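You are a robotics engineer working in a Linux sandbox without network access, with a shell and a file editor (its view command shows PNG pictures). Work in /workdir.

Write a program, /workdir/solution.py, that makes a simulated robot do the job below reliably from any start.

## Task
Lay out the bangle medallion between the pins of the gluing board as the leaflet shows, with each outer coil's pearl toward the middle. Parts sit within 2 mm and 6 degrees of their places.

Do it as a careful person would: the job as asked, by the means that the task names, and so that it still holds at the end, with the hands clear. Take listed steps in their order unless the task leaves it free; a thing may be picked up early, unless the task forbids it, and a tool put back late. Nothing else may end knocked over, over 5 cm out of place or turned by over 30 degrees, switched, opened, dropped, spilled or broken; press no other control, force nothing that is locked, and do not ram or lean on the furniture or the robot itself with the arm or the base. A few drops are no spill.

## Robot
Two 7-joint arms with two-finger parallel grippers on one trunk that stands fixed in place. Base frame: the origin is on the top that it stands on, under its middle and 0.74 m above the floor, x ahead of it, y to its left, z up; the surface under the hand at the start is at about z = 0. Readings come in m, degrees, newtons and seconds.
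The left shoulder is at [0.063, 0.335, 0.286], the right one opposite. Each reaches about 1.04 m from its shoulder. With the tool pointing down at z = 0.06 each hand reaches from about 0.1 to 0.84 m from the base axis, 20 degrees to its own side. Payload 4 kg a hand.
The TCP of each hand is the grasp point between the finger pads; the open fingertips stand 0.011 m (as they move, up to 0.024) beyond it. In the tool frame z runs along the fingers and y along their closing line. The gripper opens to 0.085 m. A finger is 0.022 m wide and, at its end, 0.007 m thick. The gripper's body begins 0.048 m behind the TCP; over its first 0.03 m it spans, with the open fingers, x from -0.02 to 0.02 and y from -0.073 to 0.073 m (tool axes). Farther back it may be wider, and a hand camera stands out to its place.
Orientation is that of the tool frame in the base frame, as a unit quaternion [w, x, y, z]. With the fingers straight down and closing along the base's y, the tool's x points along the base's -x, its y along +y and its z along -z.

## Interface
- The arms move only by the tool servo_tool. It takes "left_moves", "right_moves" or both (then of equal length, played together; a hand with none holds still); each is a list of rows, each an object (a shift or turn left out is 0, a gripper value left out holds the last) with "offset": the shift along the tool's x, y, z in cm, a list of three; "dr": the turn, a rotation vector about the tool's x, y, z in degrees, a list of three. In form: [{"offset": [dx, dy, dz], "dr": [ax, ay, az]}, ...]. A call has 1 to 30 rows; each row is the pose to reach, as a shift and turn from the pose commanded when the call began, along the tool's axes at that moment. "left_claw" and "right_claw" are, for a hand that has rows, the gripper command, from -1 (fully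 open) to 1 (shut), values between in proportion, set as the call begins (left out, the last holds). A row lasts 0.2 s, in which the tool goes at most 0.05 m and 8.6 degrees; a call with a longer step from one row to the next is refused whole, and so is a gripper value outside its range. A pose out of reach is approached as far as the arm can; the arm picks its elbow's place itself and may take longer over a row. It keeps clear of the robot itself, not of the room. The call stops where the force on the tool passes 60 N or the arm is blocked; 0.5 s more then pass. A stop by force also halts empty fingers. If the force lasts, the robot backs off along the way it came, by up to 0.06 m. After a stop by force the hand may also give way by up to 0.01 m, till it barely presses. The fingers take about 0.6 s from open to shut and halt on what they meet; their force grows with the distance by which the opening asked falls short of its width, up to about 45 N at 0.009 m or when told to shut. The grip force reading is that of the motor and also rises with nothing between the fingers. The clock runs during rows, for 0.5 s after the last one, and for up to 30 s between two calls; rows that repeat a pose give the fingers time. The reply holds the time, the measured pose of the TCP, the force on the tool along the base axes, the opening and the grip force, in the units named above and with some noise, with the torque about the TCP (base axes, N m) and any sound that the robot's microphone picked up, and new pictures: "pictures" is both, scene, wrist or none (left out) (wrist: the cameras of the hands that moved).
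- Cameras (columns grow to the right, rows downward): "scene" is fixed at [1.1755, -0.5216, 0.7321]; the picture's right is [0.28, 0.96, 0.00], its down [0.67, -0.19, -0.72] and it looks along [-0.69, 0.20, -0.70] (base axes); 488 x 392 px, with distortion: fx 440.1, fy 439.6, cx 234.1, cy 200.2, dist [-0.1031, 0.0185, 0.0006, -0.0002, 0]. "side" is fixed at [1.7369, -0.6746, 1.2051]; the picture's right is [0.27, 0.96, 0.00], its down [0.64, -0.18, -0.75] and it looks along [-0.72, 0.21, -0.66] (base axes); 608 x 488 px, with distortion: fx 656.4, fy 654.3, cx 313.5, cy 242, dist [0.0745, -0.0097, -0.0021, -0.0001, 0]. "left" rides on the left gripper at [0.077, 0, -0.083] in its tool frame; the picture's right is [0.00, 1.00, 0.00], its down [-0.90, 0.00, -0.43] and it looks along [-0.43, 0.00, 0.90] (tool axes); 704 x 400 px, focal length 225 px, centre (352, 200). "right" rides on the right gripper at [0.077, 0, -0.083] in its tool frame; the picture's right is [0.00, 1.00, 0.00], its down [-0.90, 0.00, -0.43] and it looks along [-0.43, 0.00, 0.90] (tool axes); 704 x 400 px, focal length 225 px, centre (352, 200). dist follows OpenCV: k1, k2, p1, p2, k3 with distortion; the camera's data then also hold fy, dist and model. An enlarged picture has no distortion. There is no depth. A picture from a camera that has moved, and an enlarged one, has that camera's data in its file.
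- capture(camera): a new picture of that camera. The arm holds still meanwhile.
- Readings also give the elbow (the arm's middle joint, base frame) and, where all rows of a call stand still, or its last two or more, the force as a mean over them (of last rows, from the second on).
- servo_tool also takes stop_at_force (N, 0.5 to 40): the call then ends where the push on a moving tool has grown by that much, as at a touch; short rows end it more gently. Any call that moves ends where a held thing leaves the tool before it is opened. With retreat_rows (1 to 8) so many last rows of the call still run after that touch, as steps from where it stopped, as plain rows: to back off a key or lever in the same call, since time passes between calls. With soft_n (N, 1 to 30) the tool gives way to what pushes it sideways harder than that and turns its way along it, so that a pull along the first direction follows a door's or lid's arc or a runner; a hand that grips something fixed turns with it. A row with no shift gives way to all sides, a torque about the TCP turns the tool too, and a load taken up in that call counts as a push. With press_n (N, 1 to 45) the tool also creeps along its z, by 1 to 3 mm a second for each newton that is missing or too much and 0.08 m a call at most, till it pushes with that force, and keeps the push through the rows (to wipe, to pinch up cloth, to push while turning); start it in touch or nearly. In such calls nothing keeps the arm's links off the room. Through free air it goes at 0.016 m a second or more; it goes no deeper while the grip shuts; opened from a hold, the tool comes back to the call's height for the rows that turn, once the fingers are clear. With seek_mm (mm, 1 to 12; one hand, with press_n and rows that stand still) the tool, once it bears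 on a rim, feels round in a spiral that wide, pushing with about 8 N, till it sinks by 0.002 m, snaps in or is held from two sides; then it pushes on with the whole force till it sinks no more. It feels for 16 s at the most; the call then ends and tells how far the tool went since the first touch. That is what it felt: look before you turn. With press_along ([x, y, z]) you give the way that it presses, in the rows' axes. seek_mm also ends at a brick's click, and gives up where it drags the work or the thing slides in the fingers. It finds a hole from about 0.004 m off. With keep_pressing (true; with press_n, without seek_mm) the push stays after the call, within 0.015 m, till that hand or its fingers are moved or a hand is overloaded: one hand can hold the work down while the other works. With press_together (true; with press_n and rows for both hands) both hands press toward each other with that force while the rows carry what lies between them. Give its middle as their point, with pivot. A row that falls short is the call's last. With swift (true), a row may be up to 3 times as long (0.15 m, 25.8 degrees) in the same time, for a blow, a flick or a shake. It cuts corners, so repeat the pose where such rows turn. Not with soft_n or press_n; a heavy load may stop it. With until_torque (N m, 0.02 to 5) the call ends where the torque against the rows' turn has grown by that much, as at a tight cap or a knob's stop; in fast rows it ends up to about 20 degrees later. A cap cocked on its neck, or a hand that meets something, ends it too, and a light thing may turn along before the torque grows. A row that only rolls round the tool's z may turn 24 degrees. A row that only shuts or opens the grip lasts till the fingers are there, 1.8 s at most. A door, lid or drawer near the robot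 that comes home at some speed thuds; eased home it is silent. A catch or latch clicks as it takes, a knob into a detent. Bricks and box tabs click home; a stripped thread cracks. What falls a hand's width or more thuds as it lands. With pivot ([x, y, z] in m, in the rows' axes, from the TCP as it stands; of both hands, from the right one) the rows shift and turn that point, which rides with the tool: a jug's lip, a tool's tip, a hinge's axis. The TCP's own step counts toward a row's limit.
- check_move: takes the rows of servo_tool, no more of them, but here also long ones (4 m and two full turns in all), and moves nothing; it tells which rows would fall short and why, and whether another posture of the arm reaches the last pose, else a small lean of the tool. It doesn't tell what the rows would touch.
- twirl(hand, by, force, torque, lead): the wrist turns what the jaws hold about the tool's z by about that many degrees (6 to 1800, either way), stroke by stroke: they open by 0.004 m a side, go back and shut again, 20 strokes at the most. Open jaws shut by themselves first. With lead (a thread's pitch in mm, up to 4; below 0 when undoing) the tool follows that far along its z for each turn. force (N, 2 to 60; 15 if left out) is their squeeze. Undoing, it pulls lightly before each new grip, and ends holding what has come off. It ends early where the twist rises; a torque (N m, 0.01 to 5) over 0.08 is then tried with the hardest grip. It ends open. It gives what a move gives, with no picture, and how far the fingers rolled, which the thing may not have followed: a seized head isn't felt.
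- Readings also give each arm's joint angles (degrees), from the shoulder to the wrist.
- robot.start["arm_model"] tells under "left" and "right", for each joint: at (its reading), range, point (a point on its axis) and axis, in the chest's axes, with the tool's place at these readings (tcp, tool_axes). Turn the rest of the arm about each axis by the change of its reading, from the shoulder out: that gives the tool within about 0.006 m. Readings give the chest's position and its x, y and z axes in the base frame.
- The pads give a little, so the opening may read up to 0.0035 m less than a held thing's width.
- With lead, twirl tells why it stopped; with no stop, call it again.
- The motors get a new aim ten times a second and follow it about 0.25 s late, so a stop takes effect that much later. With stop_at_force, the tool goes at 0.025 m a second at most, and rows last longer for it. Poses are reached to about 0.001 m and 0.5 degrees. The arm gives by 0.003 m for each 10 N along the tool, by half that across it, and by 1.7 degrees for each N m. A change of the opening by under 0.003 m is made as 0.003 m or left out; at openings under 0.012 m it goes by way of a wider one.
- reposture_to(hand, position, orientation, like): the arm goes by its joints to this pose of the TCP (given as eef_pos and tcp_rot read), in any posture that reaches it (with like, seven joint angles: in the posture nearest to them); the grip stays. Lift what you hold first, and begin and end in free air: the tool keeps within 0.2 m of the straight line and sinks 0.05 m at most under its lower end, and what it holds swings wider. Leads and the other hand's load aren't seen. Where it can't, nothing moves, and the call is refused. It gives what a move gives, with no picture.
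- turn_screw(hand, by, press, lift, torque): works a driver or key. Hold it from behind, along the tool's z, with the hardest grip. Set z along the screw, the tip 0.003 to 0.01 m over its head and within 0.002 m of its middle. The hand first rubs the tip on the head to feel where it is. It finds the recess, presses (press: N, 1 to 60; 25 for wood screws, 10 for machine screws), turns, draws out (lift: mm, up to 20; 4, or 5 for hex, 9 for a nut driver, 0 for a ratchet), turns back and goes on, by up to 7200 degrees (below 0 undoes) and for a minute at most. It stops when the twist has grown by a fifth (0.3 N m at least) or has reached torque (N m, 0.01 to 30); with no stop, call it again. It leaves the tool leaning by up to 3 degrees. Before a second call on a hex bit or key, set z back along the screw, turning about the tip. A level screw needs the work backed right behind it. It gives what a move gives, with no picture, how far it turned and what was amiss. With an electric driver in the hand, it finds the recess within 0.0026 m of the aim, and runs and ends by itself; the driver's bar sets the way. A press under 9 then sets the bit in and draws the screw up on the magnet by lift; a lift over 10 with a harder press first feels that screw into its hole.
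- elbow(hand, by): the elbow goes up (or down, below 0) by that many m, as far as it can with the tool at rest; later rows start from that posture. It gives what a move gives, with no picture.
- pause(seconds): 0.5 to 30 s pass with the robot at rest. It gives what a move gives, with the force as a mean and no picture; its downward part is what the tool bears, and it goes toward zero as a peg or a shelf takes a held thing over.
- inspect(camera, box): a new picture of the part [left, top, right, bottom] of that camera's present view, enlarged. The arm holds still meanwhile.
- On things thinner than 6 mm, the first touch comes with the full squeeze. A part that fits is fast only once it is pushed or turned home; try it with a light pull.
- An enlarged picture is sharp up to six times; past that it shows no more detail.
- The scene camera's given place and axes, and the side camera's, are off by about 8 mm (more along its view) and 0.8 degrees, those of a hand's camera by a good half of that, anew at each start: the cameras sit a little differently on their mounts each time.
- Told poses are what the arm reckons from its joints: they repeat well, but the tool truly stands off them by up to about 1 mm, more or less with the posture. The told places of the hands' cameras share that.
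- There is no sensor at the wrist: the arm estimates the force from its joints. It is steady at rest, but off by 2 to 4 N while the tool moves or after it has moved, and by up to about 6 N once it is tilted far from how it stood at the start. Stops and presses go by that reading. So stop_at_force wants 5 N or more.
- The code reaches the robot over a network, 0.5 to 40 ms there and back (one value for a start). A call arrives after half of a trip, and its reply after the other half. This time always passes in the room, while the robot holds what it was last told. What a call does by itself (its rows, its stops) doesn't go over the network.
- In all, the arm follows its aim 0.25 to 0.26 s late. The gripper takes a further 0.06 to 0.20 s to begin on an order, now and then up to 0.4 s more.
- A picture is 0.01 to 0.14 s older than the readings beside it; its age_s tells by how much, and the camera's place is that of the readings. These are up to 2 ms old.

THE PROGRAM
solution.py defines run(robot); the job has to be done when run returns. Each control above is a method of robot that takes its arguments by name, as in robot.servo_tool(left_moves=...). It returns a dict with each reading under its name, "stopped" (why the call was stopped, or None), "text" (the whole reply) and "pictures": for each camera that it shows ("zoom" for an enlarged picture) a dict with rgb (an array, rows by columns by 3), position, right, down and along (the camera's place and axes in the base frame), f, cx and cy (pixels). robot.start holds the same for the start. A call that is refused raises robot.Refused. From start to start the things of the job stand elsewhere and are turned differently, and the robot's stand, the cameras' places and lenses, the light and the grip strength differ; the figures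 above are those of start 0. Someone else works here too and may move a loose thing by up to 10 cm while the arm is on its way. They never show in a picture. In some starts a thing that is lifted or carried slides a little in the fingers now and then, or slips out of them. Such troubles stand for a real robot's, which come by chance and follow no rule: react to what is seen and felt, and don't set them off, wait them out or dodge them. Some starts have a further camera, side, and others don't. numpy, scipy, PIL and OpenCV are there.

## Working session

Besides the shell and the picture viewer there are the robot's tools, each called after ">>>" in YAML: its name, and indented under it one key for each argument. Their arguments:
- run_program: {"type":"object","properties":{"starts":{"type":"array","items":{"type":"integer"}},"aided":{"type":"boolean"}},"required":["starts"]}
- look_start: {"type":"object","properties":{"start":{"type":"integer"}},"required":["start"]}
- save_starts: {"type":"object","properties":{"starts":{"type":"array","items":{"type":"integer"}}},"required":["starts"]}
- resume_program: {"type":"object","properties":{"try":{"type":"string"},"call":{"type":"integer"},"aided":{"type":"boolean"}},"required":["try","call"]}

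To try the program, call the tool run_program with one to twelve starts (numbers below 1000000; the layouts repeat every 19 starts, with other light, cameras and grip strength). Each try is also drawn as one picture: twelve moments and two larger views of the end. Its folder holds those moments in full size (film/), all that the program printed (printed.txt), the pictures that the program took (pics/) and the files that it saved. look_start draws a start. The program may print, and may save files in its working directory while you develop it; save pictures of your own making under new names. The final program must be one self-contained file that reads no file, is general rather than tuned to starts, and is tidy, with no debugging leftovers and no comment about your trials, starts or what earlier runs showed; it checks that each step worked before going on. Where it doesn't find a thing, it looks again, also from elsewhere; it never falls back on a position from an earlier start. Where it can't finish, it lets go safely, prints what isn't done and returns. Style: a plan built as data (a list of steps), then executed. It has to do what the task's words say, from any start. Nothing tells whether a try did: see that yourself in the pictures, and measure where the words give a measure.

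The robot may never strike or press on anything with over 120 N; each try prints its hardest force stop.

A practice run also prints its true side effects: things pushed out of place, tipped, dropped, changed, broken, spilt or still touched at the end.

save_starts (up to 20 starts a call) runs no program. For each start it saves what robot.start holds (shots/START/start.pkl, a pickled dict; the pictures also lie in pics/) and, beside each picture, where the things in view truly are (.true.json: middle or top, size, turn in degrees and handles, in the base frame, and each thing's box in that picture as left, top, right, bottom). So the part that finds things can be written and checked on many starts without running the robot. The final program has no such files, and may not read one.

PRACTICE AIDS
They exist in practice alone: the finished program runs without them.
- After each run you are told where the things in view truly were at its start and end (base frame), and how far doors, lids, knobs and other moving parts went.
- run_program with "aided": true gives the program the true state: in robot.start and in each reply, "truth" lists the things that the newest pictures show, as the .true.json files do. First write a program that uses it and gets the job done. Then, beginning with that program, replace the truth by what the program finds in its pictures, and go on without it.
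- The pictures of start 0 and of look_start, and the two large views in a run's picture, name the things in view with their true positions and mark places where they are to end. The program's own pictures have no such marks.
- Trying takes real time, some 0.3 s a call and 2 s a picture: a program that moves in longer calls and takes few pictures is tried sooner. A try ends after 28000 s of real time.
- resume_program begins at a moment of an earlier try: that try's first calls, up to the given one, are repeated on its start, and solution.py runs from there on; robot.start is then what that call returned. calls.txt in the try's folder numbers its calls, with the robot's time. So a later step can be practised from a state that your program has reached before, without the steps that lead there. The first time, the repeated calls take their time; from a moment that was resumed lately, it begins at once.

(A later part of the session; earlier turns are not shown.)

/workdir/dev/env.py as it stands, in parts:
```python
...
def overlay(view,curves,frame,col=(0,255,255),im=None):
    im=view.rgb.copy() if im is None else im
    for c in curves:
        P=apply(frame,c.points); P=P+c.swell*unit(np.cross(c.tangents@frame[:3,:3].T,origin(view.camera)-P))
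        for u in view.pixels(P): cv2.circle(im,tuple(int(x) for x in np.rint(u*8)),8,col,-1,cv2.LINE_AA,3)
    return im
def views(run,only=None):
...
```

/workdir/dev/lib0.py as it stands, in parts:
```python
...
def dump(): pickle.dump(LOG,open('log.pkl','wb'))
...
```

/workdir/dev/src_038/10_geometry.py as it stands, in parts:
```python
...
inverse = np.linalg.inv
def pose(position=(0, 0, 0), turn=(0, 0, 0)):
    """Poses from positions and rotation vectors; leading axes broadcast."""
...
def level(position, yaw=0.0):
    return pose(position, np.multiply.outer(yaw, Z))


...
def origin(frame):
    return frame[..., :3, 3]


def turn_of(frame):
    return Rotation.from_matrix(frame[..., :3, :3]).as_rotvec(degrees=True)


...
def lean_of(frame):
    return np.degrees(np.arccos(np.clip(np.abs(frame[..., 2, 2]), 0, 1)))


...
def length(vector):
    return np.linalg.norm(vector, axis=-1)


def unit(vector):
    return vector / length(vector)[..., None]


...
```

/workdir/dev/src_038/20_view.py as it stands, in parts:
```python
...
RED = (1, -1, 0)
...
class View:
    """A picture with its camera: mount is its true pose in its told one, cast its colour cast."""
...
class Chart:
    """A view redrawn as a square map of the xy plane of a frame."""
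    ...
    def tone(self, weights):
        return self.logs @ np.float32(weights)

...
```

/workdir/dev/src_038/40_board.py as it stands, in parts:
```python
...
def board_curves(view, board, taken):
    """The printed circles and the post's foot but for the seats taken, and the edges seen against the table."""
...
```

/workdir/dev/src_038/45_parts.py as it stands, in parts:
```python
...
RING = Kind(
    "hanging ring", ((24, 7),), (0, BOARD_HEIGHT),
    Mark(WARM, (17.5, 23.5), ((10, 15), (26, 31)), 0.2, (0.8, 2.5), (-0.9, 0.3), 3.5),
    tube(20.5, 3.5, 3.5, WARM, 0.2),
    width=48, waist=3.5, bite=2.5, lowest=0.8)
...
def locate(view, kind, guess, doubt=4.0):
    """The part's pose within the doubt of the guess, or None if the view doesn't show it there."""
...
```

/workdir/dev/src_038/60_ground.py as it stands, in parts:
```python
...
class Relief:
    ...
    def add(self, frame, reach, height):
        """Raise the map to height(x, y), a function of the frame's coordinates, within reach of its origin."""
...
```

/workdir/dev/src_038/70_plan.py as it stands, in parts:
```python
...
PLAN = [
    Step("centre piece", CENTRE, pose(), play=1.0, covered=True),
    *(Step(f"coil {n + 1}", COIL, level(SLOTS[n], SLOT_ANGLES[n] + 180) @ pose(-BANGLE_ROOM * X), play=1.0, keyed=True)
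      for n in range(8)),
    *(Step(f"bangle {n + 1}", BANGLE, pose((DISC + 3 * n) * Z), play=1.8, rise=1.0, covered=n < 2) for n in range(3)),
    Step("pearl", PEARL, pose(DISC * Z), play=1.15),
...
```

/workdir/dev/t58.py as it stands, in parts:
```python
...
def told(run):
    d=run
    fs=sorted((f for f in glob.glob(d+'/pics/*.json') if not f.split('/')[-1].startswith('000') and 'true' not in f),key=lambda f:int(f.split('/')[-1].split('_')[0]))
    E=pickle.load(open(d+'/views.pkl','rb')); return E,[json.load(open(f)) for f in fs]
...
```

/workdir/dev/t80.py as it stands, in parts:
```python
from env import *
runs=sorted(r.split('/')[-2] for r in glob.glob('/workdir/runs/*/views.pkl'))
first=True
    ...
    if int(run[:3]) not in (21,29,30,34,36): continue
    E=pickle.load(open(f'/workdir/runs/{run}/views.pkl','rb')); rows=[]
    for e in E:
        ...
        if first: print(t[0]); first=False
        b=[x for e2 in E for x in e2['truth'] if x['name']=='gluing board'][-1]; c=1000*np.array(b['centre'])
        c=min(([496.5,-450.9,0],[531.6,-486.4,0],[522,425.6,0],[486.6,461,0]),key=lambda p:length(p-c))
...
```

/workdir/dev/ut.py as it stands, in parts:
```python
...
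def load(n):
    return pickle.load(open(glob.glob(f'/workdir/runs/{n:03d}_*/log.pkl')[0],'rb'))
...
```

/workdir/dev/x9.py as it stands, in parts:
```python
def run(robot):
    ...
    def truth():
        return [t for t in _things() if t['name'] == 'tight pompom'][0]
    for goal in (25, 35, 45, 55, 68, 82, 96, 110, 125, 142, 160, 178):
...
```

```bash
cd /workdir; sed -n '/== pompom/,$p' runs/040_start1/trace.txt | cut -c1-170 | grep -v "elbow\|  board" | head -90; echo; sed -n '/== turn/,$p' runs/040_start5/trace.txt | cut -c1-170 | head -40
```

```text
== pompom
  view 14 look_down_at c33 t46 p[ 327.3 -339.7   82.8] h70 tw71 lean0 wr290 q [  4  20   9 137  -8  24 -98] F [-0.8  0.7  1.4] op 85.3/0
    locate pompom at [ 303.1 -404.     0.2] yaw 0.0 lean 0.0 moved [-1.2 -1.   0.2] 0.0 share 0.97/70 TRUTH d[-0.9  1. ] z0
    made out [ 303.14 -404.01    0.19   -0.     -0.      0.  ] cpu 0.1
  grip p[ 304.4 -404.5   32.2] h160 tw176 lean5 wr288 op 51.0 held [ 1.5  0.  32. ] cpu 0.4
  view 15 pick c35 t50 p[ 303.9 -404.4   73.4] h160 tw176 lean5 wr297 q [-32  24 -19 135  15  28 -19] F [-0.3  1.   1.3] op 51.2/0
    locate pompom at [ 304.6 -404.7    0.3] yaw 0.0 lean 0.0 moved [ 1.5 -0.7  0.1] 0.0 share 0.96/69 TRUTH d[0.6 0.3] z0
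    lower True err [ 0.3 -0.3  0. ] F [1.1 1.4 2.8]
    picked op 38.0/6 [ 1.1 -0.1 32. ]
  view 16 check_board c41 t58 p[ 558.7 -390.    78.8] h167 tw174 lean5 wr541 q [-18  46 -19  86  15  56 -18] F [-0.1  1.   1.1] op 38.0/6
  view 17 check_hold c42 t58 p[ 558.6 -389.9   78.9] h167 tw174 lean5 wr541 q [-18  46 -19  86  15  56 -18] F [-0.1  1.   1.1] op 38.0/6
    locate pompom at [ 555.9 -390.3   46.6] yaw 7.4 lean 0.3 moved [-1.1 -0.8 -0.3] -0.0 share 0.93/67 TRUTH d[-1.1 -0.3] z-0 tilt 1
    held [ 0.4  1.  32.4]
    lower True err [-0.3  0.2 -0.4] F [ 0.1 -0.2  1.8]
  view 18 check_hold c49 t64 p[ 559.5 -389.1   50.5] h168 tw174 lean5 wr536 q [-18  48 -18  87  16  52 -18] F [ 0.1 -0.2  1.8] op 38.0/6
    locate pompom at [ 556.8 -389.3   17.9] yaw 8.0 lean 0.1 moved [-0.1  0.2 -0.2] -0.0 share 0.94/68 TRUTH d[-1.2 -0.3] z-1
    held [ 0.3  0.8 32.7]
  view 19 check_board c54 t69 p[ 556.9 -389.2   71.8] h120 tw126 lean0 wr509 q [-11  41  -6  94   6  45 -58] F [ 0.1  1.5 -0.4] op 61.9/0
    lower True err [-0.4  0.1 -0. ] F [ 0.1 -0.3  1.3]
  view 20 check_board c66 t83 p[ 557.4 -390.1   72.5] h-150 tw216 lean0 wr513 q [-15  42 -13  93  12  46  27] F [-1.8  0.  -0.7] op 62.4/0
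    lower True err [ 0.3 -0.3  0.4] F [-1.3  0.4  0.2]
  view 21 check_board c74 t91 p[ 497.5 -423.6  100.4] h-150 tw221 lean0 wr463 q [-22  34 -14 103  12  44  32] F [0.5 1.  0.9] op 85.3/0
  view 22 measure c75 t91 p[ 497.7 -423.7  100.3] h-150 tw221 lean0 wr463 q [-22  34 -14 103  12  44  32] F [0.5 1.  0.9] op 85.3/0
    locate pompom at [ 555.3 -391.7   18.2] yaw -134.9 lean 0.0 moved [-1.9 -1.8  0.1] 0.0 share 1.00/72 TRUTH d[-0.7  0.3] z0
  seated pompom False [ 1.4 -0.5 -0.1] lean 0.0 
  view 23 look_down_at c77 t92 p[ 495.6 -425.8  100.2] h-150 tw222 lean0 wr463 q [-22  34 -14 103  12  44  32] F [ 0.4  1.5 -0.3] op 85.3/0
    locate pompom at [ 555.2 -391.7   18.3] yaw -134.9 lean 0.0 moved [-0.1  0.   0.1] -0.0 share 0.97/70 TRUTH d[-0.8  0.3] z0
    made out [ 555.18 -391.7    18.3    -0.      0.   -134.89] cpu 0.1
  view 24 check_board c78 t92 p[ 495.7 -425.8  100.2] h-150 tw222 lean0 wr463 q [-22  34 -14 103  12  44  32] F [ 0.4  1.5 -0.3] op 85.3/0
  view 25 measure c79 t92 p[ 495.8 -425.8  100.2] h-150 tw222 lean0 wr463 q [-22  34 -14 103  12  44  32] F [ 0.4  1.5 -0.3] op 85.3/0
    locate pompom at [ 555.2 -391.3   18.4] yaw -134.9 lean 0.0 moved [0.  0.4 0.1] 0.0 share 0.97/70 TRUTH d[-0.8  0.7] z0
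  seated pompom False [ 2.3 -0.4  0. ] lean 0.0 
  view 26 check_board c82 t97 p[ 556.9 -389.7   72.4] h120 tw127 lean0 wr511 q [  0  41  11  94 -10  46 -44] F [-1.1  0.9  1.3] op 62.4/0
    lower True err [-0.3 -0.2 -0.3] F [-0.4  0.1  1.1]
  view 27 check_board c89 t107 p[ 556.4 -390.4   71.9] h-149 tw217 lean0 wr510 q [-15  42 -13  93  12  46  28] F [-0.1  1.1  1.9] op 61.5/0
    lower True err [0.3 0.3 0.1] F [0.6 1.5 1.5]
  view 28 check_board c95 t114 p[ 497.6 -423.9   99.7] h-150 tw221 lean0 wr465 q [-22  34 -14 103  11  44  32] F [ 1.   1.3 -0.2] op 85.3/0
  view 29 measure c96 t114 p[ 497.5 -424.    99.6] h-150 tw221 lean0 wr465 q [-22  34 -14 103  11  44  32] F [ 1.   1.3 -0.2] op 85.3/0
    locate pompom at [ 557.6 -389.3   18.2] yaw -134.9 lean 0.0 moved [0.8 0.5 0.2] 0.0 share 0.99/71 TRUTH d[-0.4  0.7] z0
  seated pompom False [-1.4 -0.3  0.3] lean 0.0 
  view 30 look_down_at c98 t115 p[ 498.9 -423.3   99.8] h-150 tw221 lean0 wr467 q [-21  34 -14 102  11  44  32] F [0.3 1.7 0.3] op 85.3/0
    locate pompom at [ 557.8 -389.1   18.4] yaw -134.9 lean 0.0 moved [0.2 0.2 0.1] 0.0 share 0.97/70 TRUTH d[-0.2  0.9] z0
    made out [ 557.83 -389.13   18.39    0.     -0.   -134.94] cpu 0.1
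  view 31 check_board c99 t115 p[ 498.9 -423.3   99.8] h-150 tw221 lean0 wr467 q [-21  34 -14 102  11  44  32] F [0.3 1.7 0.3] op 85.3/0
  view 32 measure c100 t115 p[ 498.9 -423.4   99.8] h-150 tw221 lean0 wr467 q [-21  34 -14 102  11  44  32] F [0.3 1.7 0.3] op 85.3/0
    locate pompom at [ 557.8 -389.3   18.6] yaw -134.9 lean 0.0 moved [-0.  -0.1  0.2] 0.0 share 0.97/70 TRUTH d[-0.2  0.7] z1
  seated pompom True [-1.  -0.1  0.3] lean 0.0 
== turn 25
  view 33 look_down_at c102 t116 p[ 497.7 -424.5  100.6] h-150 tw221 lean0 wr466 q [-22  34 -14 103  11  44  32] F [1.  1.4 0.1] op 85.3/0
    locate pompom at [ 558.1 -389.5   18.5] yaw -134.9 lean 0.0 moved [1.1 0.5 0.2] 0.0 share 0.99/71 TRUTH d[0.1 0.5] z0
    made out [ 558.15 -389.48   18.46    0.     -0.   -134.88] cpu 0.1
  grip p[ 557.5 -392.    50.3] h-105 tw268 lean10 wr502 op 51.0 held [ 4.4 -0.  31.5] cpu 0.5
  view 34 pick c106 t122 p[ 557.1 -391.6   74.5] h-105 tw268 lean10 wr506 q [-22  42 -14  94  -1  44  87] F [-0.4  0.9  0.2] op 51.2/0
    locate pompom at [ 559.4 -382.6   19.9] yaw -1.3 lean 25.0 moved [-0.5 -0.  -0.2] 0.0 share 0.97/70 TRUTH d[1.4 7.4] z2
    lower True err [0.2 0.1 0.5] F [-1.2  0.2  0.5]
    picked op 39.7/11 [ 4.7 -0.4 31.6]
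  view 35 check_board c112 t128 p[ 557.7 -386.1   79.9] h-90 tw267 lean15 wr507 q [ 3 41  0 95 21 47 72] F [-1.4  0.7 -0.7] op 39.7/11
  view 36 check_hold c113 t128 p[ 557.7 -386.1   79.8] h-90 tw267 lean15 wr507 q [ 3 41  0 95 21 47 72] F [-1.4  0.7 -0.7] op 39.7/11
    locate pompom at [ 558.5 -391.1   48.1] yaw 14.9 lean 0.1 moved [ 1.  -1.1 -0.1] 0.0 share 0.99/71 TRUTH d[ 0.5 -1.1] z7 tilt 25
    held [ 3.6  0.6 31.9]
    lower True err [ 0.4 -0.1  1.7] F [-3.  -1.3  6.8]
  view 37 check_hold c116 t131 p[ 556.7 -384.5   52.4] h-90 tw266 lean15 wr500 q [ 4 44  1 96 22 43 70] F [-3.  -1.3  6.8] op 39.7/11
    locate pompom at [ 557.5 -389.3   20.6] yaw 14.9 lean 0.2 moved [-0.1  0.2 -0.1] 0.0 share 0.97/70 TRUTH d[ 0.5 -1.3] z7 tilt 24
    held [ 3.9  0.5 31.9]
    lower True err [0.4 0.  1.7] F [-0.6 -1.5  7.8]
  view 38 check_hold c125 t137 p[ 556.8 -384.6   52.4] h-90 tw267 lean16 wr501 q [ 4 44  1 96 23 43 70] F [-0.6 -1.5  7.8] op 39.7/11
    locate pompom at [ 557.8 -389.6   20.6] yaw 15.2 lean 0.3 moved [ 0.2 -0.1 -0.1] 0.0 share 0.97/70 TRUTH d[ 0.8 -1.6] z7 tilt 24
    held [ 3.8  0.7 32. ]
    lower True err [0.3 0.1 1.6] F [-2.5 -0.4  7.4]
  view 39 check_hold c134 t143 p[ 556.5 -384.4   52.4] h-90 tw267 lean16 wr501 q [ 4 44  1 96 23 43 70] F [-2.5 -0.4  7.4] op 39.7/11
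    locate pompom at [ 557.7 -389.4   20.5] yaw 15.2 lean 0.1 moved [ 0.2 -0.1 -0. ] -0.0 share 0.96/69 TRUTH d[ 0.7 -1.4] z7 tilt 24
    held [ 3.7  0.9 32. ]
    lower True err [0.6 0.5 1.7] F [-3.5  0.7  6.2]
  view 40 check_hold c141 t148 p[ 556.5 -384.    52.5] h-89 tw267 lean16 wr501 q [ 4 44  0 96 23 43 70] F [-3.5  0.7  6.2] op 39.7/11
    locate pompom at [ 557.3 -389.    20.6] yaw 15.3 lean 0.2 moved [-0.3 -0.  -0. ] 0.0 share 0.96/69 TRUTH d[ 0.3 -1. ] z7 tilt 24
    held [ 3.7  0.7 32.1]
    STOPPED stopped in row 3 (right hand): the force on the tool changed by as much as was asked; the commanded pose now lies on the row's line, as far along as the tool 
    lower True err [ 0.5 -0.2  1.5] F [-1.8  0.6  2.9]
!! place it doesn't go down between the pins
Traceback (most recent call last):
  File "solution.py", line 1665, in run
    try: _run(_Proxy(robot))
         ~~~~^^^^^^^^^^^^^^^
  File "solution.py", line 1556, in run
    part = job.place(step); job.let_go = let_go
  File "solution.py", line 1625, in g
    try: r=f(self,*a,**k)
           ~^^^^^^^^^^^^^
  File "solution.py", line 1319, in place
    raise Setback("it doesn't go down between the pins")

== turn 25
  view 23 look_down_at c70 t92 p[417.3 434.5 100. ] h-130 tw214 lean0 wr390 q [  6  28  31 118 -23  39 -11] F [0.6 0.7 1.9] op 85.1/0
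    locate pompom at [461.1 486.3  18.4] yaw -44.7 lean 0.0 moved [-0.3 -0.2  0.1] 0.0 share 0.99/71 TRUTH d[0.1 0.3] z0
    made out [461.06 486.35  18.4   -0.     0.   -44.73] cpu 0.1
  grip p[461.5 483.8  50.3] h-80 tw267 lean10 wr426 op 51.0 held [ 4.4 -0.2 31.5] cpu 0.5
    elbow [319. 211. 595.] -> [299. 308. 632.] dt 2.0 tool moved [-0.2  0.1  0.1] None q [  7.  34.  20. 112.  -1.  35. -89.]
  view 24 pick c74 t98 p[461.2 483.7  74. ] h-80 tw267 lean10 wr431 q [ -1  35  19 110  -2  35 -82] F [-0.3 -0.2  1. ] op 51.3/0
    locate pompom at [460.2 492.6  19.7] yaw 1.0 lean 25.0 moved [ 0.5 -0.8 -0.3] 0.0 share 0.92/66 TRUTH d[-0.8  6.6] z2
    lower True err [ 0.1 -0.2 -0.7] F [ 1.6 -0.9  1.9]
    picked op 38.0/9 [ 4.5 -0.3 31.9]
  view 25 check_board c80 t105 p[460.5 490.6  80.5] h-64 tw264 lean15 wr437 q [-30  35   4 108 -26  42 -62] F [-0.9 -2.3  0.6] op 38.0/8
    board [522.3  426.46  18.24] -44.70 share 0.34/206
  view 26 check_hold c81 t105 p[460.6 490.6  80.5] h-64 tw264 lean15 wr437 q [-30  35   4 108 -26  42 -62] F [-0.9 -2.3  0.6] op 38.0/8
    locate pompom at [462.5 487.   48.5] yaw 15.2 lean 0.2 moved [ 0.4 -0.1 -0. ] 0.0 share 0.88/63 TRUTH d[ 0.5 -1. ] z10 tilt 25
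    held [ 4.3 -0.  32. ]
    lower False err [0.5 0.1 2.8] F [-1.8 -1.   8.4]
  view 27 check_hold c86 t108 p[459.8 490.1  58.8] h-64 tw263 lean15 wr434 q [-31  38   3 109 -27  39 -60] F [ 0.1 -0.3 -0.7] op 38.0/9
    locate pompom at [461.9 485.7  26.8] yaw 15.3 lean 0.2 moved [ 0.2 -0.6 -0. ] 0.0 share 0.90/65 TRUTH d[ 0.9 -1.3] z9 tilt 24
    held [ 3.7 -0.2 32.1]
    STOPPED stopped in row 3 (left hand): the force on the tool changed by as much as was asked; the commanded pose now lies on the row's line, as far along as the tool g
    lower False err [0.7 0.2 3. ] F [0.3 0.8 0.1]
  view 28 check_hold c95 t115 p[459.4 490.7  61. ] h-64 tw263 lean15 wr433 q [-31  37   3 109 -27  39 -60] F [ 1.3 -0.6 -0.8] op 38.0/8
    locate pompom at [461.5 486.2  29. ] yaw 15.3 lean 0.1 moved [ 0.  -0.2  0. ] 0.0 share 0.89/64 TRUTH d[ 0.5 -1.8] z9 tilt 24
    held [ 3.5 -0.2 32.2]
    STOPPED stopped in row 3 (left hand): the force on the tool changed by as much as was asked; the commanded pose now lies on the row's line, as far along as the tool g
    lower False err [-0.1  0.4  2.9] F [ 0.  -1.6  1.1]
  view 29 check_hold c104 t122 p[459.4 491.3  61.1] h-64 tw263 lean15 wr434 q [-31  37   3 109 -27  39 -60] F [ 0.  -0.3 -1.2] op 38.0/8
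    locate pompom at [461.6 486.8  29.1] yaw 15.3 lean 0.1 moved [ 0.1  0.  -0. ] -0.0 share 0.89/64 TRUTH d[ 0.6 -1.2] z9 tilt 24
    held [ 3.6 -0.1 32.2]
    lower False err [0.4 0.5 2.7] F [0.4 0.  7.1]
  view 30 check_hold c115 t130 p[459.2 491.7  59.2] h-64 tw263 lean15 wr434 q [-31  38   3 108 -27  39 -60] F [ 0.1 -1.1  1. ] op 38.0/8
    locate pompom at [461.1 487.3  27.2] yaw 15.3 lean 0.2 moved [-0.2  0.1 -0. ] 0.0 share 0.89/64 TRUTH d[ 0.1 -1.7] z9 tilt 24
    held [ 3.7 -0.3 32.1]
    STOPPED stopped in row 3 (left hand): the force on the tool changed by as much as was asked; the commanded pose now lies on the row's line, as far along as the tool g
    lower False err [-0.6 -0.6  2.7] F [-0.8 -1.   1.7]
!! place it doesn't go down between the pins
Traceback (most recent call last):
  File "solution.py", line 1665, in run
    try: _run(_Proxy(robot))
         ~~~~^^^^^^^^^^^^^^^
```

```bash
cd /workdir/dev; cat > t91.py <<'EOF'
from env import *
runs=sorted(r.split('/')[-2] for r in glob.glob('/workdir/runs/*/views.pkl'))
D=[]
for run in runs:
    if int(run[:3]) not in (29,30,34,36,40): continue
    E=pickle.load(open(f'/workdir/runs/{run}/views.pkl','rb'))
    ok=lambda n,e: e['tag']=='measure' and any(f['kind']=='pompom' and f['frame'] is not None for f in e['fits']) and any(t['name']=='tight pompom' for t in e['truth'])
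    if not any(ok(0,e) for e in E): continue
    b=[x for e2 in E for x in e2['truth'] if x['name']=='gluing board'][-1]; c=1000*np.array(b['centre'])
    c=min(([496.5,-450.9,0],[531.6,-486.4,0],[522,425.6,0],[486.6,461,0]),key=lambda p:length(p-c))
    B=level(c,-135 if c[1]<0 else -45)
    for v in views(run,ok):
        if v is None: continue
        e=v.e; t=[t for t in e['truth'] if t['name']=='tight pompom'][0]; f=[f for f in e['fits'] if f['kind']=='pompom'][0]
        T=inverse(B)@level([*(1000*np.array(t['centre'][:2])),0],t['yaw']); true=e['board']@T
        v.logs=v.logs.astype(np.float16); del v.e
        D.append((run,v,true,f['frame'],e['board']))
pickle.dump([(r,dict(v.__dict__),*x) for r,v,*x in D],open('/tmp/pom.pkl','wb')); print(len(D))
ims=[];seen=set()
for r,v,true,f,b in D:
    if r in seen: continue
    seen.add(r); v.logs=v.logs.astype(np.float32)
    ch=Chart(v,true@pose(17*Z),28,0.25); im=np.clip(np.exp(ch.logs)*[1.6,1,1],0,255).astype(np.uint8)[...,::-1].copy(); cv2.putText(im,r[4:],(2,12),0,0.45,(255,255,255),1); ims.append(im)
ims=ims[-18:]
cv2.imwrite('a.png',np.vstack([np.hstack(ims[i:i+6]) for i in range(0,18,6)]))
EOF
python3 t91.py
```

```text
81
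```

View /workdir/dev/a.png

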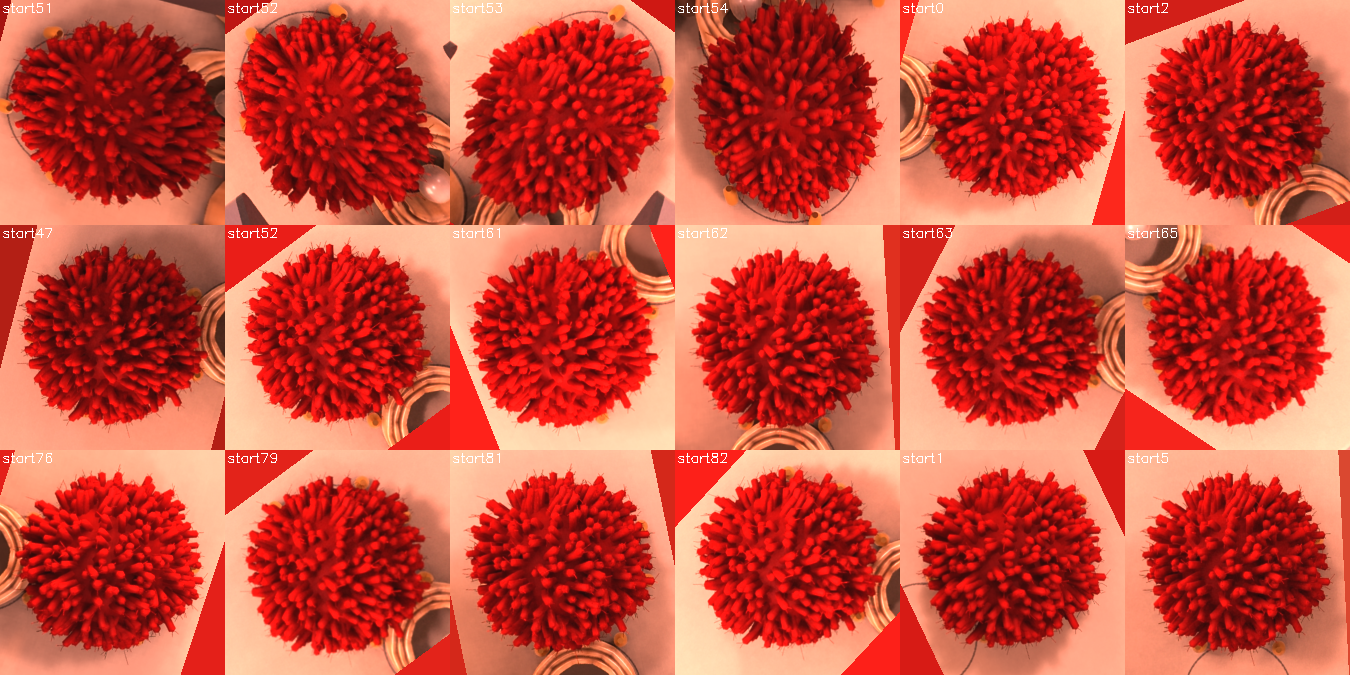

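```bash
cd /workdir/dev; cat > t92.py <<'EOF'
from env import *
D=pickle.load(open('/tmp/pom.pkl','rb')); R=[]
def cent(v,f,h):
    for _ in range(2):
        ch=Chart(v,level(origin(f)*[1,1,1]+h*Z),27,0.25); t=ch.tone(RED); rr=length(ch.points[...,:2]-origin(f)[:2])
        inner=np.median(t[rr<15]); outer=np.median(t[rr>25.5]); m=(t>(inner+outer)/2+0.0)&(rr<26.5)|(rr<16)
        f=level([*ch.points[m].mean(0)[:2],origin(f)[2]])
    return f
for r,d,true,f,b in D:
    v=View.__new__(View); v.__dict__=d; v.logs=v.logs.astype(np.float32)
    s=unit(origin(v.camera-true)-17*Z); sl=np.degrees(np.arccos(s[2]))
    if sl>8: continue
    g=level([*origin(f)[:2],origin(b)[2]])
    c=cent(v,g,15.5)
    R.append([*origin(inverse(true)@f)[:2],*origin(inverse(true)@c)[:2],*origin(f-true)[:2],*origin(c-true)[:2],sl])
    print(r,np.array(R[-1]).round(1))
R=np.array(R); print(len(R),'mean',R.mean(0),'sd',R.std(0))
EOF
python3 t92.py | tail -42
```

```text
030_start53 [ 0.4  0.4  0.2  0.4  0.2 -0.6  0.3 -0.4  4.3]
030_start54 [-0.7  0.  -0.7  0.3 -0.6 -0.3 -0.7 -0.1  4.5]
034_start0 [-0.9  1.2 -0.9  1.2  0.2  1.4  0.2  1.5  6.2]
034_start0 [-0.9  1.2 -1.2  1.5  0.2  1.5  0.1  1.9  5.3]
034_start2 [-0.3 -0.7 -0.4 -0.4  0.2  0.7  0.3  0.5  4.1]
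034_start2 [-0.2 -0.3  0.1 -0.3  0.2  0.4 -0.1  0.3  4.8]
034_start47 [-0.2 -0.  -0.2  0.2  0.1 -0.1 -0.  -0.3  2.7]
034_start47 [-0.1  0.   0.1  0.2  0.1 -0.1 -0.2 -0.1  4. ]
034_start52 [-0.7 -0.3 -0.8 -0.3  0.8  0.2  0.8  0.2  3.6]
034_start52 [-0.6 -0.4 -0.4 -0.1  0.7  0.3  0.4  0.1  3.8]
034_start52 [-0.5 -0.6 -0.5 -0.1  0.6  0.5  0.5 -0.   4.2]
034_start52 [-0.5 -0.8 -0.4 -0.8  0.5  0.7  0.5  0.8  3.4]
034_start61 [ 0.4 -0.1  0.3  0.   0.1  0.4  0.   0.3  1.8]
034_start61 [-0.1  0.  -0.5  0.3 -0.  -0.1 -0.4 -0.5  1.3]
034_start62 [ 0.7 -0.5  0.7 -0.6  0.2 -0.9  0.1 -0.9  3.5]
034_start62 [ 0.7 -0.6  0.8 -0.4  0.1 -0.9  0.3 -0.9  4.4]
034_start62 [ 0.7 -0.2  0.9 -0.3  0.4 -0.6  0.5 -0.9  3.3]
034_start63 [ 0.2 -0.5  0.2 -0.4  0.2  0.5  0.1  0.5  4.3]
034_start63 [ 0.1 -0.   0.3 -0.3 -0.1  0.1 -0.   0.4  4.6]
034_start65 [-0.  -0.4 -0.2  0.   0.4  0.   0.  -0.2  5.9]
034_start65 [ 0.   0.   0.2  0.3 -0.   0.  -0.3  0.1  6.8]
036_start76 [ 0.1 -0.6  0.1 -0.8 -0.4 -0.5 -0.5 -0.7  5.1]
036_start76 [ 0.2 -1.1 -0.2 -0.6 -0.6 -0.9 -0.5 -0.3  6.1]
036_start79 [ 1.  -0.4  1.2 -0.1 -0.9  0.6 -1.2  0.2  5.5]
036_start79 [ 0.2 -0.3  0.3 -0.  -0.2  0.3 -0.3  0.   5.8]
036_start79 [-1.1 -1.2 -1.  -0.9  1.3  1.1  1.1  0.8  5.9]
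036_start79 [-0.3 -0.7 -0.2 -0.4  0.4  0.7  0.2  0.3  6.5]
036_start79 [-0.3 -0.9 -0.1 -1.   0.3  0.8  0.2  1.   6.9]
036_start81 [ 0.2 -0.3  0.1 -0.6 -0.1 -0.3 -0.4 -0.4  6.3]
036_start81 [ 0.2 -0.4  0.1 -0.6 -0.1 -0.4 -0.4 -0.4  5.8]
036_start81 [-0.   0.3 -0.3  0.3  0.2  0.2  0.1  0.4  5.5]
036_start81 [-0.2 -0.3 -0.3  0.3 -0.3 -0.  -0.   0.4  6.6]
036_start82 [-0.7  0.3 -0.6  0.4  0.5 -0.6  0.4 -0.6  3.6]
036_start82 [-0.7  0.4 -0.5  0.5  0.4 -0.7  0.2 -0.7  3.4]
036_start82 [-0.8 -0.  -0.7  0.2  0.8 -0.3  0.6 -0.5  3.4]
036_start82 [ 0.   0.1  0.1  0.  -0.1 -0.1 -0.1  0.   4.3]
040_start1 [-1.  -0.3 -0.8 -0.2 -0.3  0.9 -0.2  0.8  4.4]
040_start1 [-0.4 -0.8 -0.3 -0.6 -0.8  0.3 -0.6  0.3  2.9]
040_start1 [-0.8 -0.2 -0.8  0.2 -0.2  0.8  0.2  0.8  2.8]
040_start1 [-0.4 -0.3 -0.2 -0.3 -0.3  0.4 -0.3  0.2  3.1]
040_start5 [ 0.3 -0.1  0.2 -0.4  0.1 -0.3 -0.1 -0.5  4.8]
61 mean [-0.18 -0.23 -0.17 -0.11 -0.   -0.01 -0.08 -0.02  4.43] sd [0.47 0.51 0.48 0.52 0.47 0.59 0.43 0.58 1.32]
```

```bash
cd /workdir; sed -n '/== pompom/,/== turn/p' runs/040_start1/trace.txt | grep "  board\|seated"; for r in 036_start82 036_start79 034_start52 036_start81; do echo $r; sed -n '/== pompom/,/== review/p' runs/$r/trace.txt | grep "  board\|seated"; done; cat src/40_board.py
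```

```text
    board [ 496.79 -450.31   18.2 ] -134.95 share 0.44/251
    board [ 496.67 -450.85   17.93] -134.88 share 0.69/308
    board [ 496.76 -450.55   18.08] -134.89 share 0.50/245
    board [ 496.16 -451.61   18.26] -134.95 share 0.74/302
  seated pompom False [ 1.4 -0.5 -0.1] lean 0.0 
    board [ 496.68 -450.66   18.41] -134.87 share 0.76/307
  seated pompom False [ 2.3 -0.4  0. ] lean 0.0 
    board [ 496.39 -450.58   17.91] -134.92 share 0.67/303
    board [ 496.36 -450.42   18.08] -134.94 share 0.50/241
    board [ 496.42 -451.06   17.96] -134.93 share 0.74/300
  seated pompom False [-1.4 -0.3  0.3] lean 0.0 
    board [ 496.69 -450.68   18.27] -134.88 share 0.76/308
  seated pompom True [-1.  -0.1  0.3] lean 0.0 
036_start82
    board [ 531.63 -485.7    17.86] -135.28 share 0.75/116
    board [ 531.94 -486.14   18.26] -135.44 share 0.91/93
    board [ 531.36 -485.55   18.16] -135.31 share 0.67/70
    board [ 531.28 -486.48   18.19] -135.31 share 1.00/104
  seated pompom False [-0.4 -1.4  0.1] lean 0.0 
    board [ 531.35 -486.02   18.22] -135.30 share 1.00/104
  seated pompom False [-0.3 -1.3  0.3] lean 0.0 
    board [ 531.45 -486.37   18.26] -135.34 share 0.91/94
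    board [ 530.83 -485.74   17.85] -135.36 share 0.70/73
    board [ 530.73 -486.43   18.27] -135.33 share 1.00/104
  seated pompom True [-0.1 -0.6 -0.3] lean 0.0 
    board [ 531.42 -485.9    17.89] -135.28 share 1.00/89
  seated pompom True [ 0.3 -1.4  0.4] lean 0.0 
036_start79
    board [ 496.83 -451.34   17.76] -135.23 share 0.55/81
    board [ 496.73 -451.65   17.7 ] -135.24 share 0.90/82
    board [ 495.68 -450.59   17.72] -135.28 share 0.67/69
    board [ 496.87 -451.     17.21] -135.20 share 1.00/105
  seated pompom False [ 0.7 -2.   0.5] lean 0.0 
    board [ 495.95 -451.24   17.84] -135.23 share 1.00/104
  seated pompom False [ 0.4 -1.4 -0.1] lean 0.0 
    board [ 496.58 -451.71   17.67] -135.24 share 0.90/82
    board [ 495.6  -450.72   17.9 ] -135.28 share 0.67/69
    board [ 495.59 -451.52   17.65] -135.29 share 1.00/104
  seated pompom False [-1.9 -0.2  0.3] lean 0.0 
    board [ 495.94 -451.2    18.05] -135.23 share 1.00/104
  seated pompom True [-1.  -0.5 -0.1] lean 0.0 
    board [ 495.93 -451.07   17.58] -135.25 share 1.00/95
  seated pompom True [-1.1 -0.6 -0. ] lean 0.0 
034_start52
    board [ 497.   -452.71   16.91] -134.66 share 0.62/91
    board [ 496.75 -450.94   17.37] -134.80 share 0.86/78
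    board [ 498.14 -452.31   17.68] -134.52 share 0.63/66
    board [ 496.9  -451.94   18.41] -134.89 share 1.00/102
  seated pompom False [-0.9  1.5 -0.5] lean 0.0 
    board [ 496.61 -451.36   17.67] -134.85 share 0.99/102
  seated pompom False [-0.9  1.4  0.6] lean 0.0 
    board [ 497.22 -451.93   17.47] -134.84 share 0.88/80
    board [ 497.49 -452.2    17.58] -134.52 share 0.62/64
    board [ 495.87 -451.91   17.9 ] -134.87 share 1.00/102
  seated pompom True [ 0.4 -0.2 -0.2] lean 0.0 
    board [ 498.28 -451.44   17.61] -134.87 share 1.00/89
  seated pompom True [ 0.3 -0.4  0.5] lean 0.0 
036_start81
    board [522.7  426.74  17.65] -44.56 share 0.54/80
    board [522.7  425.84  17.87] -44.73 share 0.77/81
    board [522.55 426.3   17.85] -44.77 share 0.40/42
    board [522.32 426.22  17.9 ] -44.78 share 0.64/62
  seated pompom False [ 0.6 -1.5  0.2] lean 0.0 
    board [522.34 425.74  17.92] -44.82 share 0.54/52
  seated pompom False [ 0.6 -1.5  0.6] lean 0.0 
    board [522.72 425.52  17.86] -44.78 share 0.77/81
    board [522.23 425.96  17.92] -44.92 share 0.44/47
    board [521.94 426.04  17.97] -44.79 share 0.65/64
  seated pompom True [0.5 0.6 0.2] lean 0.0 
    board [522.31 425.93  18.08] -44.81 share 0.89/76
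  seated pompom True [0.2 0.  0.2] lean 0.0 
# ---------------------------------------------------------------- the board

# The board's frame lies in the middle of its top, with x toward the post.
BOARD_HEIGHT = 18.0
BOARD_HALF = np.array([130.0, 80.0])
CREAM = np.array([0.12, 0.05, -0.17])    # its log colour, less the brightness
SLOT_ANGLES = np.arange(8) * 45.0
SLOTS = 49.1 * toward(SLOT_ANGLES)
POST = np.array([88.93, 0, 0])
NEST = np.array([-85.6, 0, 0])
THICK_PINS = 38.5 * toward(SLOT_ANGLES + 22.5)
THIN_PINS = np.vstack([63.95 * toward(SLOT_ANGLES + 9.75), 63.95 * toward(SLOT_ANGLES - 9.75),
                       NEST + 21.45 * toward(np.array([70, 110, 180, 250, 290.0]))])
# Rows of x, y, radius and height.
PINS = np.array([(*pin[:2], *size) for pins, size in (
    (THICK_PINS, (4.2, 10.5)), (THICK_PINS, (3.2, 13)), (THIN_PINS, (1.6, 5.5)), ([POST], (16, 5.5))) for pin in pins])
PRINTED_CIRCLES = [(np.zeros(3), 33.4), (POST, 23.9), (NEST, 19.9), *((slot, 14.9) for slot in SLOTS)]


def board_curves(view, board, taken):
    """The printed circles and the post's foot but for the seats taken, and the edges seen against the table."""
    def free(centre):
        return all(apart(pose(centre), seat) > 5 for seat in taken)

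    curves = [circle(radius, int(2.2 * radius), centre, contrast=0.06, ground=(0.12, 0.58))
              for centre, radius in PRINTED_CIRCLES if free(centre)]
    eye = origin(inverse(board) @ view.camera)
    if free(POST):
        facing = bearing(eye - POST) + np.linspace(-80, 80, 24)
        curves.append(Curve(POST + 16 * toward(facing), toward(facing + 90), BROWN, 0.2, 1, blur=0.4))
    for quarter in range(4):
        outward, along = toward(90.0 * quarter), toward(90.0 * quarter + 90)
        distance, half = np.roll(BOARD_HALF, quarter)
        if eye @ outward < distance - 5:
            points = distance * outward + np.outer(np.arange(8 - half, half - 7, 4), along)
            curves.append(Curve(points, np.tile(along, (len(points), 1)), WARM, 0.08, 1, -0.35, (-0.3, 0.58), 0.8))
    return curves


def likeness(samples, pattern):
    samples = samples - samples.mean(-1, keepdims=True)
    return samples @ unit(pattern - pattern.mean()) / (length(samples) + 1e-3)


def spot_board(view, around, half, step):
    """How well the best place for the board matches the view (1 at best), and that rough pose."""
    chart = Chart(view, level([*around[:2], BOARD_HEIGHT]), half, step)
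    spots = lattice(np.arange(-146, 147, 4), np.arange(-94, 95, 4), [0])
    inside = (np.abs(spots[:, :2]) < BOARD_HALF).all(1)
    brown = (length(spots - POST) < 16) | (length(spots[:, None] - THICK_PINS).min(1) < 4.5)
    warm, bright, dusky = chart.tone(WARM), chart.tone(BRIGHT), chart.tone(BROWN)
    yaws = np.arange(0, 360, step)
    offsets = apply(about(Z, yaws), spots - POST)[..., :2] / step
    best = (0.0, chart.frame)
    for cell in chart.peaks(chart.band(dusky, 0, 13) - chart.band(dusky, 21, 30), 15, 0.2)[:20]:
        scores = (likeness(chart.read(warm, cell + offsets), inside + 1.5 * brown)
                  - likeness(chart.read(bright, cell + offsets[:, inside]), 1.0 * brown[inside])) / 2
        if scores.max() > best[0]:
            best = (scores.max(), chart.frame_at(cell, yaws[scores.argmax()]) @ pose(-POST))
    return best


def refit_board(view, guess, taken=()):
    """The board's pose in a view, from a guess that may be off by a finger's width."""
    curves, shifts = board_curves(view, guess, taken), lattice([-8, 0, 8], [-8, 0, 8], [0])
    return best_fit(fit([view], curves, start, (10, 8, 1.5, 5), (5, 3, 2, 1.2, 0.8)) for start in guess @ pose(shifts))


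def solve_mount(sightings):
    """The camera's mount and the board's pose that best agree with pairs of (told camera, board in camera)."""
    marks = lattice([-60, 60], [-40, 40], [0])
    first = sightings[0][0] @ sightings[0][1]

    def unpack(values):
        return pose(values[:3], values[3:6]), level(values[6:9], values[9])

    def misses(values):
        mount, board = unpack(values)
        seen = [apply(told @ mount @ board_seen, marks) - apply(board, marks) for told, board_seen in sightings]
        return np.concatenate([np.ravel(seen), values[:3] / 8, values[3:6], [values[8] - BOARD_HEIGHT]])

    answer = optimize.least_squares(misses, [0] * 6 + [*origin(first), yaw_of(first)], loss="soft_l1")
    return unpack(answer.x)
```

```bash
cd /workdir/dev; cat > t93.py <<'EOF'
from env import *
from multiprocessing import Pool
runs=sorted(r.split('/')[-2] for r in glob.glob('/workdir/runs/*/views.pkl'))
NM={'pompom':'tight pompom','pearl':'loose pearl','hanging ring':'hanging ring'}
def one(run):
    out=[]
    E=pickle.load(open(f'/workdir/runs/{run}/views.pkl','rb'))
    bs=[x for e2 in E for x in e2['truth'] if x['name']=='gluing board']
    if not bs: return out
    c=1000*np.array(bs[-1]['centre'])
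    c=min(([496.5,-450.9,0],[531.6,-486.4,0],[522,425.6,0],[486.6,461,0]),key=lambda p:length(p-c))
    B=level(c,-135 if c[1]<0 else -45)
    idx=[n for n,e in enumerate(E) if e['tag']=='measure' and any(f['kind'] in NM and f['frame'] is not None for f in e['fits']) and E[n-1]['tag']=='check_board']
    V=views(run,lambda n,e: n in idx or n+1 in idx)
    for n in idx:
        e=E[n]; f=e['fits'][0]; step=[s for s in PLAN if s.kind.name==f['kind']][0]
        t=[t for t in e['truth']+E[n-1]['truth'] if t['name']==NM[f['kind']]]
        if not t: continue
        T=origin(inverse(B@step.seat)@pose(1000*np.array(t[0]['centre'])))[:2]
        a=origin(inverse(e['board']@step.seat)@f['frame'])[:2]
        g=locate(V[n-1],step.kind,f['frame'])
        s=unit(origin(V[n].camera-f['frame'])); 
        b=origin(inverse(e['board']@step.seat)@g.frame)[:2] if g else [np.nan]*2
        dt=turn_of(inverse(V[n-1].told)@V[n].told)
        out.append((f['kind'],run,np.r_[a-T,b-T,a-b,np.degrees(np.arccos(s[2])),dt,origin(V[n].told-V[n-1].told)]))
    return out
R=sum(Pool(6).map(one,[r for r in runs if int(r[:3]) in (29,30,34,36,40)]),[])
pickle.dump(R,open('/tmp/r93.pkl','wb'))
for k in NM:
    for lo,hi in ((0,9),(9,90)):
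        A=np.array([r[2] for r in R if r[0]==k and lo<=r[2][6]<hi])
        if len(A): print(k,lo,len(A),np.isnan(A[:,2]).sum(),'\n mean',np.nanmean(A,0),'\n sd  ',np.nanstd(A,0),'\n max ',np.nanmax(np.abs(A),0))
EOF
python3 t93.py
```

```text
pompom 0 61 0 
 mean [ 0.04 -0.11  0.13  0.04 -0.09 -0.14  3.92 -0.01 -0.01  0.    0.01 -0.02 -0.  ] 
 sd   [0.61 0.42 0.61 0.41 0.2  0.21 1.2  0.02 0.01 0.01 0.1  0.1  0.08] 
 max  [1.65 1.05 1.63 0.92 0.83 0.67 6.47 0.07 0.05 0.05 0.3  0.3  0.2 ]
pompom 9 20 0 
 mean [-0.39  0.04 -0.41  0.12  0.02 -0.07 28.98 -0.01 -0.   -0.    0.    0.01 -0.02] 
 sd   [0.74 0.37 0.73 0.39 0.12 0.16 0.73 0.01 0.   0.   0.03 0.04 0.07] 
 max  [ 2.04  0.81  2.03  0.82  0.28  0.48 30.47  0.02  0.01  0.01  0.1   0.1   0.2 ]
pearl 0 41 2 
 mean [ 0.17 -0.12 -0.06 -0.05  0.25 -0.07  3.71 -0.    0.    0.    0.   -0.01 -0.02] 
 sd   [0.46 0.38 0.46 0.39 0.16 0.17 1.19 0.01 0.01 0.01 0.03 0.04 0.05] 
 max  [1.25 1.2  1.11 1.08 0.58 0.6  5.72 0.03 0.03 0.02 0.1  0.1  0.2 ]
pearl 9 30 0 
 mean [ 0.08 -0.28 -0.16 -0.2   0.23 -0.08 29.68 -0.    0.    0.    0.01 -0.   -0.03] 
 sd   [0.31 0.49 0.45 0.59 0.36 0.33 1.27 0.   0.01 0.   0.04 0.05 0.08] 
 max  [ 0.79  1.44  1.56  1.87  2.03  1.7  34.48  0.01  0.02  0.01  0.1   0.1   0.2 ]
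hanging ring 0 34 0 
 mean [-1.24 -0.28 -1.43 -0.31  0.18  0.03  3.62 -0.    0.    0.   -0.    0.   -0.  ] 
 sd   [0.43 0.38 0.46 0.38 0.18 0.22 1.13 0.   0.   0.   0.02 0.   0.02] 
 max  [3.06 0.97 3.12 0.98 0.58 0.8  5.62 0.   0.01 0.   0.1  0.   0.1 ]
hanging ring 9 31 0 
 mean [-0.11 -0.38  0.05 -0.74 -0.16  0.35 30.51 -0.    0.    0.    0.04 -0.01 -0.03] 
 sd   [0.62 0.48 1.41 1.05 1.2  1.04 4.61 0.   0.01 0.01 0.07 0.05 0.07] 
 max  [ 1.75  1.16  5.3   5.16  5.18  5.3  45.56  0.02  0.03  0.02  0.3   0.1   0.2 ]
```

```bash
cd /workdir/dev; cat > t94.py <<'EOF'
from env import *
for run in ('036_start76','034_start47','036_start81','030_start45'):
    E=pickle.load(open(f'/workdir/runs/{run}/views.pkl','rb'))
    for n,e in enumerate(E):
        if e['tag']=='measure' and e['fits'] and e['fits'][0]['kind']=='hanging ring' and e['fits'][0]['frame'] is not None:
            t=[t for t in e['truth'] if t['name']=='hanging ring'][0]; f=e['fits'][0]['frame']
            print(run,n,e['step'],'board',origin(e['board']).round(1),'ring',origin(f).round(1),'lean %.1f'%lean_of(f),'truth',t['centre'],'rel',origin(inverse(e['board'])@f).round(1)); last=n
V=views(run,lambda n,e:n in (last-1,last)); e=E[last]
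a=overlay(V[last],RING.curves,e['fits'][0]['frame']); b=overlay(V[last-1],board_curves(V[last-1],e['board'],[s.seat for s in PLAN]),e['board'])
cv2.imwrite('a.png',np.hstack([a,b])[...,::-1])
EOF
python3 t94.py
```

```text
036_start76 141 hanging ring board [ 496.5 -450.4   17.2] ring [ 433.1 -513.7   17.4] lean 1.0 truth [0.433, -0.514, 0.022] rel [89.5 -0.1  0.2]
036_start76 186 hanging ring board [ 495.  -451.1   17. ] ring [ 432.6 -513.6   17.6] lean 0.0 truth [0.433, -0.514, 0.022] rel [88.3  0.2  0.5]
034_start47 143 hanging ring board [ 496.4 -450.3   17.7] ring [ 434.  -513.7   18.6] lean 0.0 truth [0.434, -0.514, 0.022] rel [88.9  0.6  0.9]
034_start47 188 hanging ring board [ 496.4 -451.7   17.4] ring [ 434.1 -513.6   17.4] lean 0.0 truth [0.434, -0.514, 0.022] rel [87.9 -0.3  0.1]
036_start81 153 hanging ring board [522.1 425.3  18. ] ring [585.  362.8  18.3] lean 0.0 truth [0.585, 0.363, 0.022] rel [88.7  0.   0.3]
036_start81 205 hanging ring board [523.2 424.7  17.9] ring [585.3 363.   17.8] lean 0.0 truth [0.585, 0.363, 0.022] rel [87.5 -0.1 -0.1]
030_start45 153 hanging ring board [ 496.7 -450.9   17.8] ring [ 433.7 -514.4   18.5] lean 0.0 truth [0.434, -0.515, 0.022] rel [89.4  0.3  0.7]
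030_start45 198 hanging ring board [ 495.9 -451.9   16.9] ring [ 433.7 -514.6   17.7] lean 0.0 truth [0.434, -0.515, 0.022] rel [88.4  0.3  0.8]
```

View /workdir/dev/a.png

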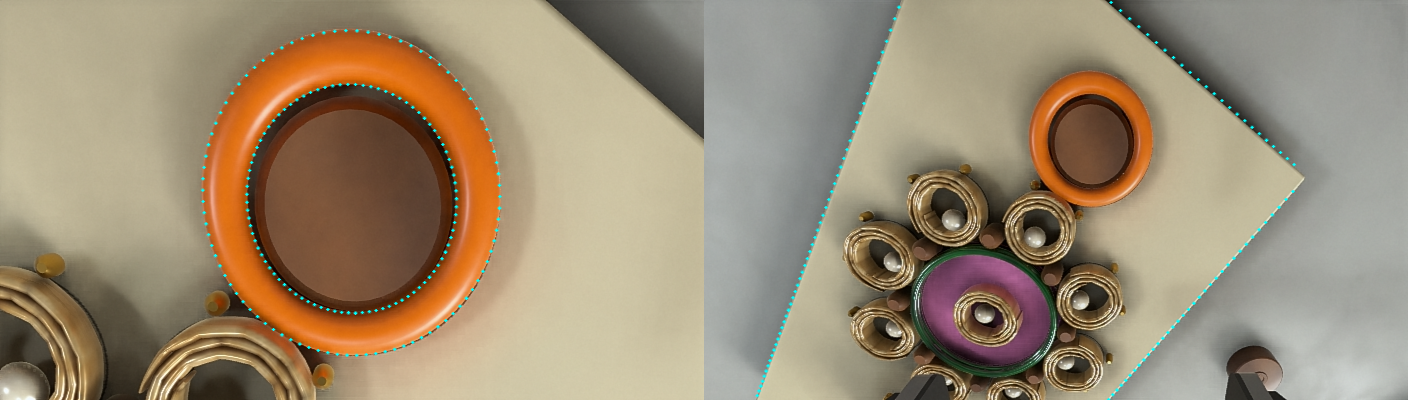

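```bash
cd /workdir/dev; cat > t95.py <<'EOF'
from env import *
runs=sorted(r.split('/')[-2] for r in glob.glob('/workdir/runs/*/views.pkl'))
D=[]
for run in runs:
    if int(run[:3]) not in (29,30,34,36): continue
    E=pickle.load(open(f'/workdir/runs/{run}/views.pkl','rb'))
    bs=[x for e2 in E for x in e2['truth'] if x['name']=='gluing board']
    c=1000*np.array(bs[-1]['centre'])
    c=min(([496.5,-450.9,0],[531.6,-486.4,0],[522,425.6,0],[486.6,461,0]),key=lambda p:length(p-c))
    B=level(c,-135 if c[1]<0 else -45)
    NM={'pompom':'tight pompom','pearl':'loose pearl','hanging ring':'hanging ring','coil':'pearl coil'}
    idx=[n for n,e in enumerate(E) if e['tag']=='measure' and e['fits'] and e['fits'][0]['frame'] is not None and e['fits'][0]['kind'] in NM and E[n-1]['tag']=='check_board']
    first=min([n for n,e in enumerate(E) if e['step']=='pearl']+[10**6]); idx=[n for n in idx if n>first]
    V=views(run,lambda n,e: n+1 in idx)
    for n in idx:
        e=E[n]; f=e['fits'][0]; v=V[n-1]; t=[t for t in e['truth']+E[n-1]['truth'] if t['name']==NM[f['kind']]]
        if not t: continue
        t=min(t,key=lambda t:length(1000*np.array(t['centre'])-origin(f['frame'])))
        D.append(dict(run=run,n=n,kind=f['kind'],part=f['frame'],T=origin(inverse(B)@pose(1000*np.array(t['centre']))),before=E[n-1]['board'],after=e['board'],
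           pic=dict(rgb=v.rgb,position=origin(v.told)/1000,right=v.told[:3,0],down=v.told[:3,1],along=v.told[:3,2],f=v.focal[0],cx=v.middle[0],cy=v.middle[1]),mount=v.mount,cast=E[n]['cast']))
pickle.dump(D,open('/tmp/late.pkl','wb')); print(len(D))
ims=[];seen=set()
for d in D[::-1]:
    if d['kind']!='pompom' or d['run'] in seen: continue
    seen.add(d['run']); v=View(d['pic'],d['mount'],0.0)
    ch=Chart(v,d['after']@pose((-30,0,13)),33,0.2); im=np.clip(np.exp(ch.logs)-10,0,255).astype(np.uint8)[...,::-1].copy(); ims.append(im)
cv2.imwrite('a.png',np.vstack([np.hstack(ims[i:i+4]) for i in range(0,12,4)]))
EOF
python3 t95.py
```

```text
478
```

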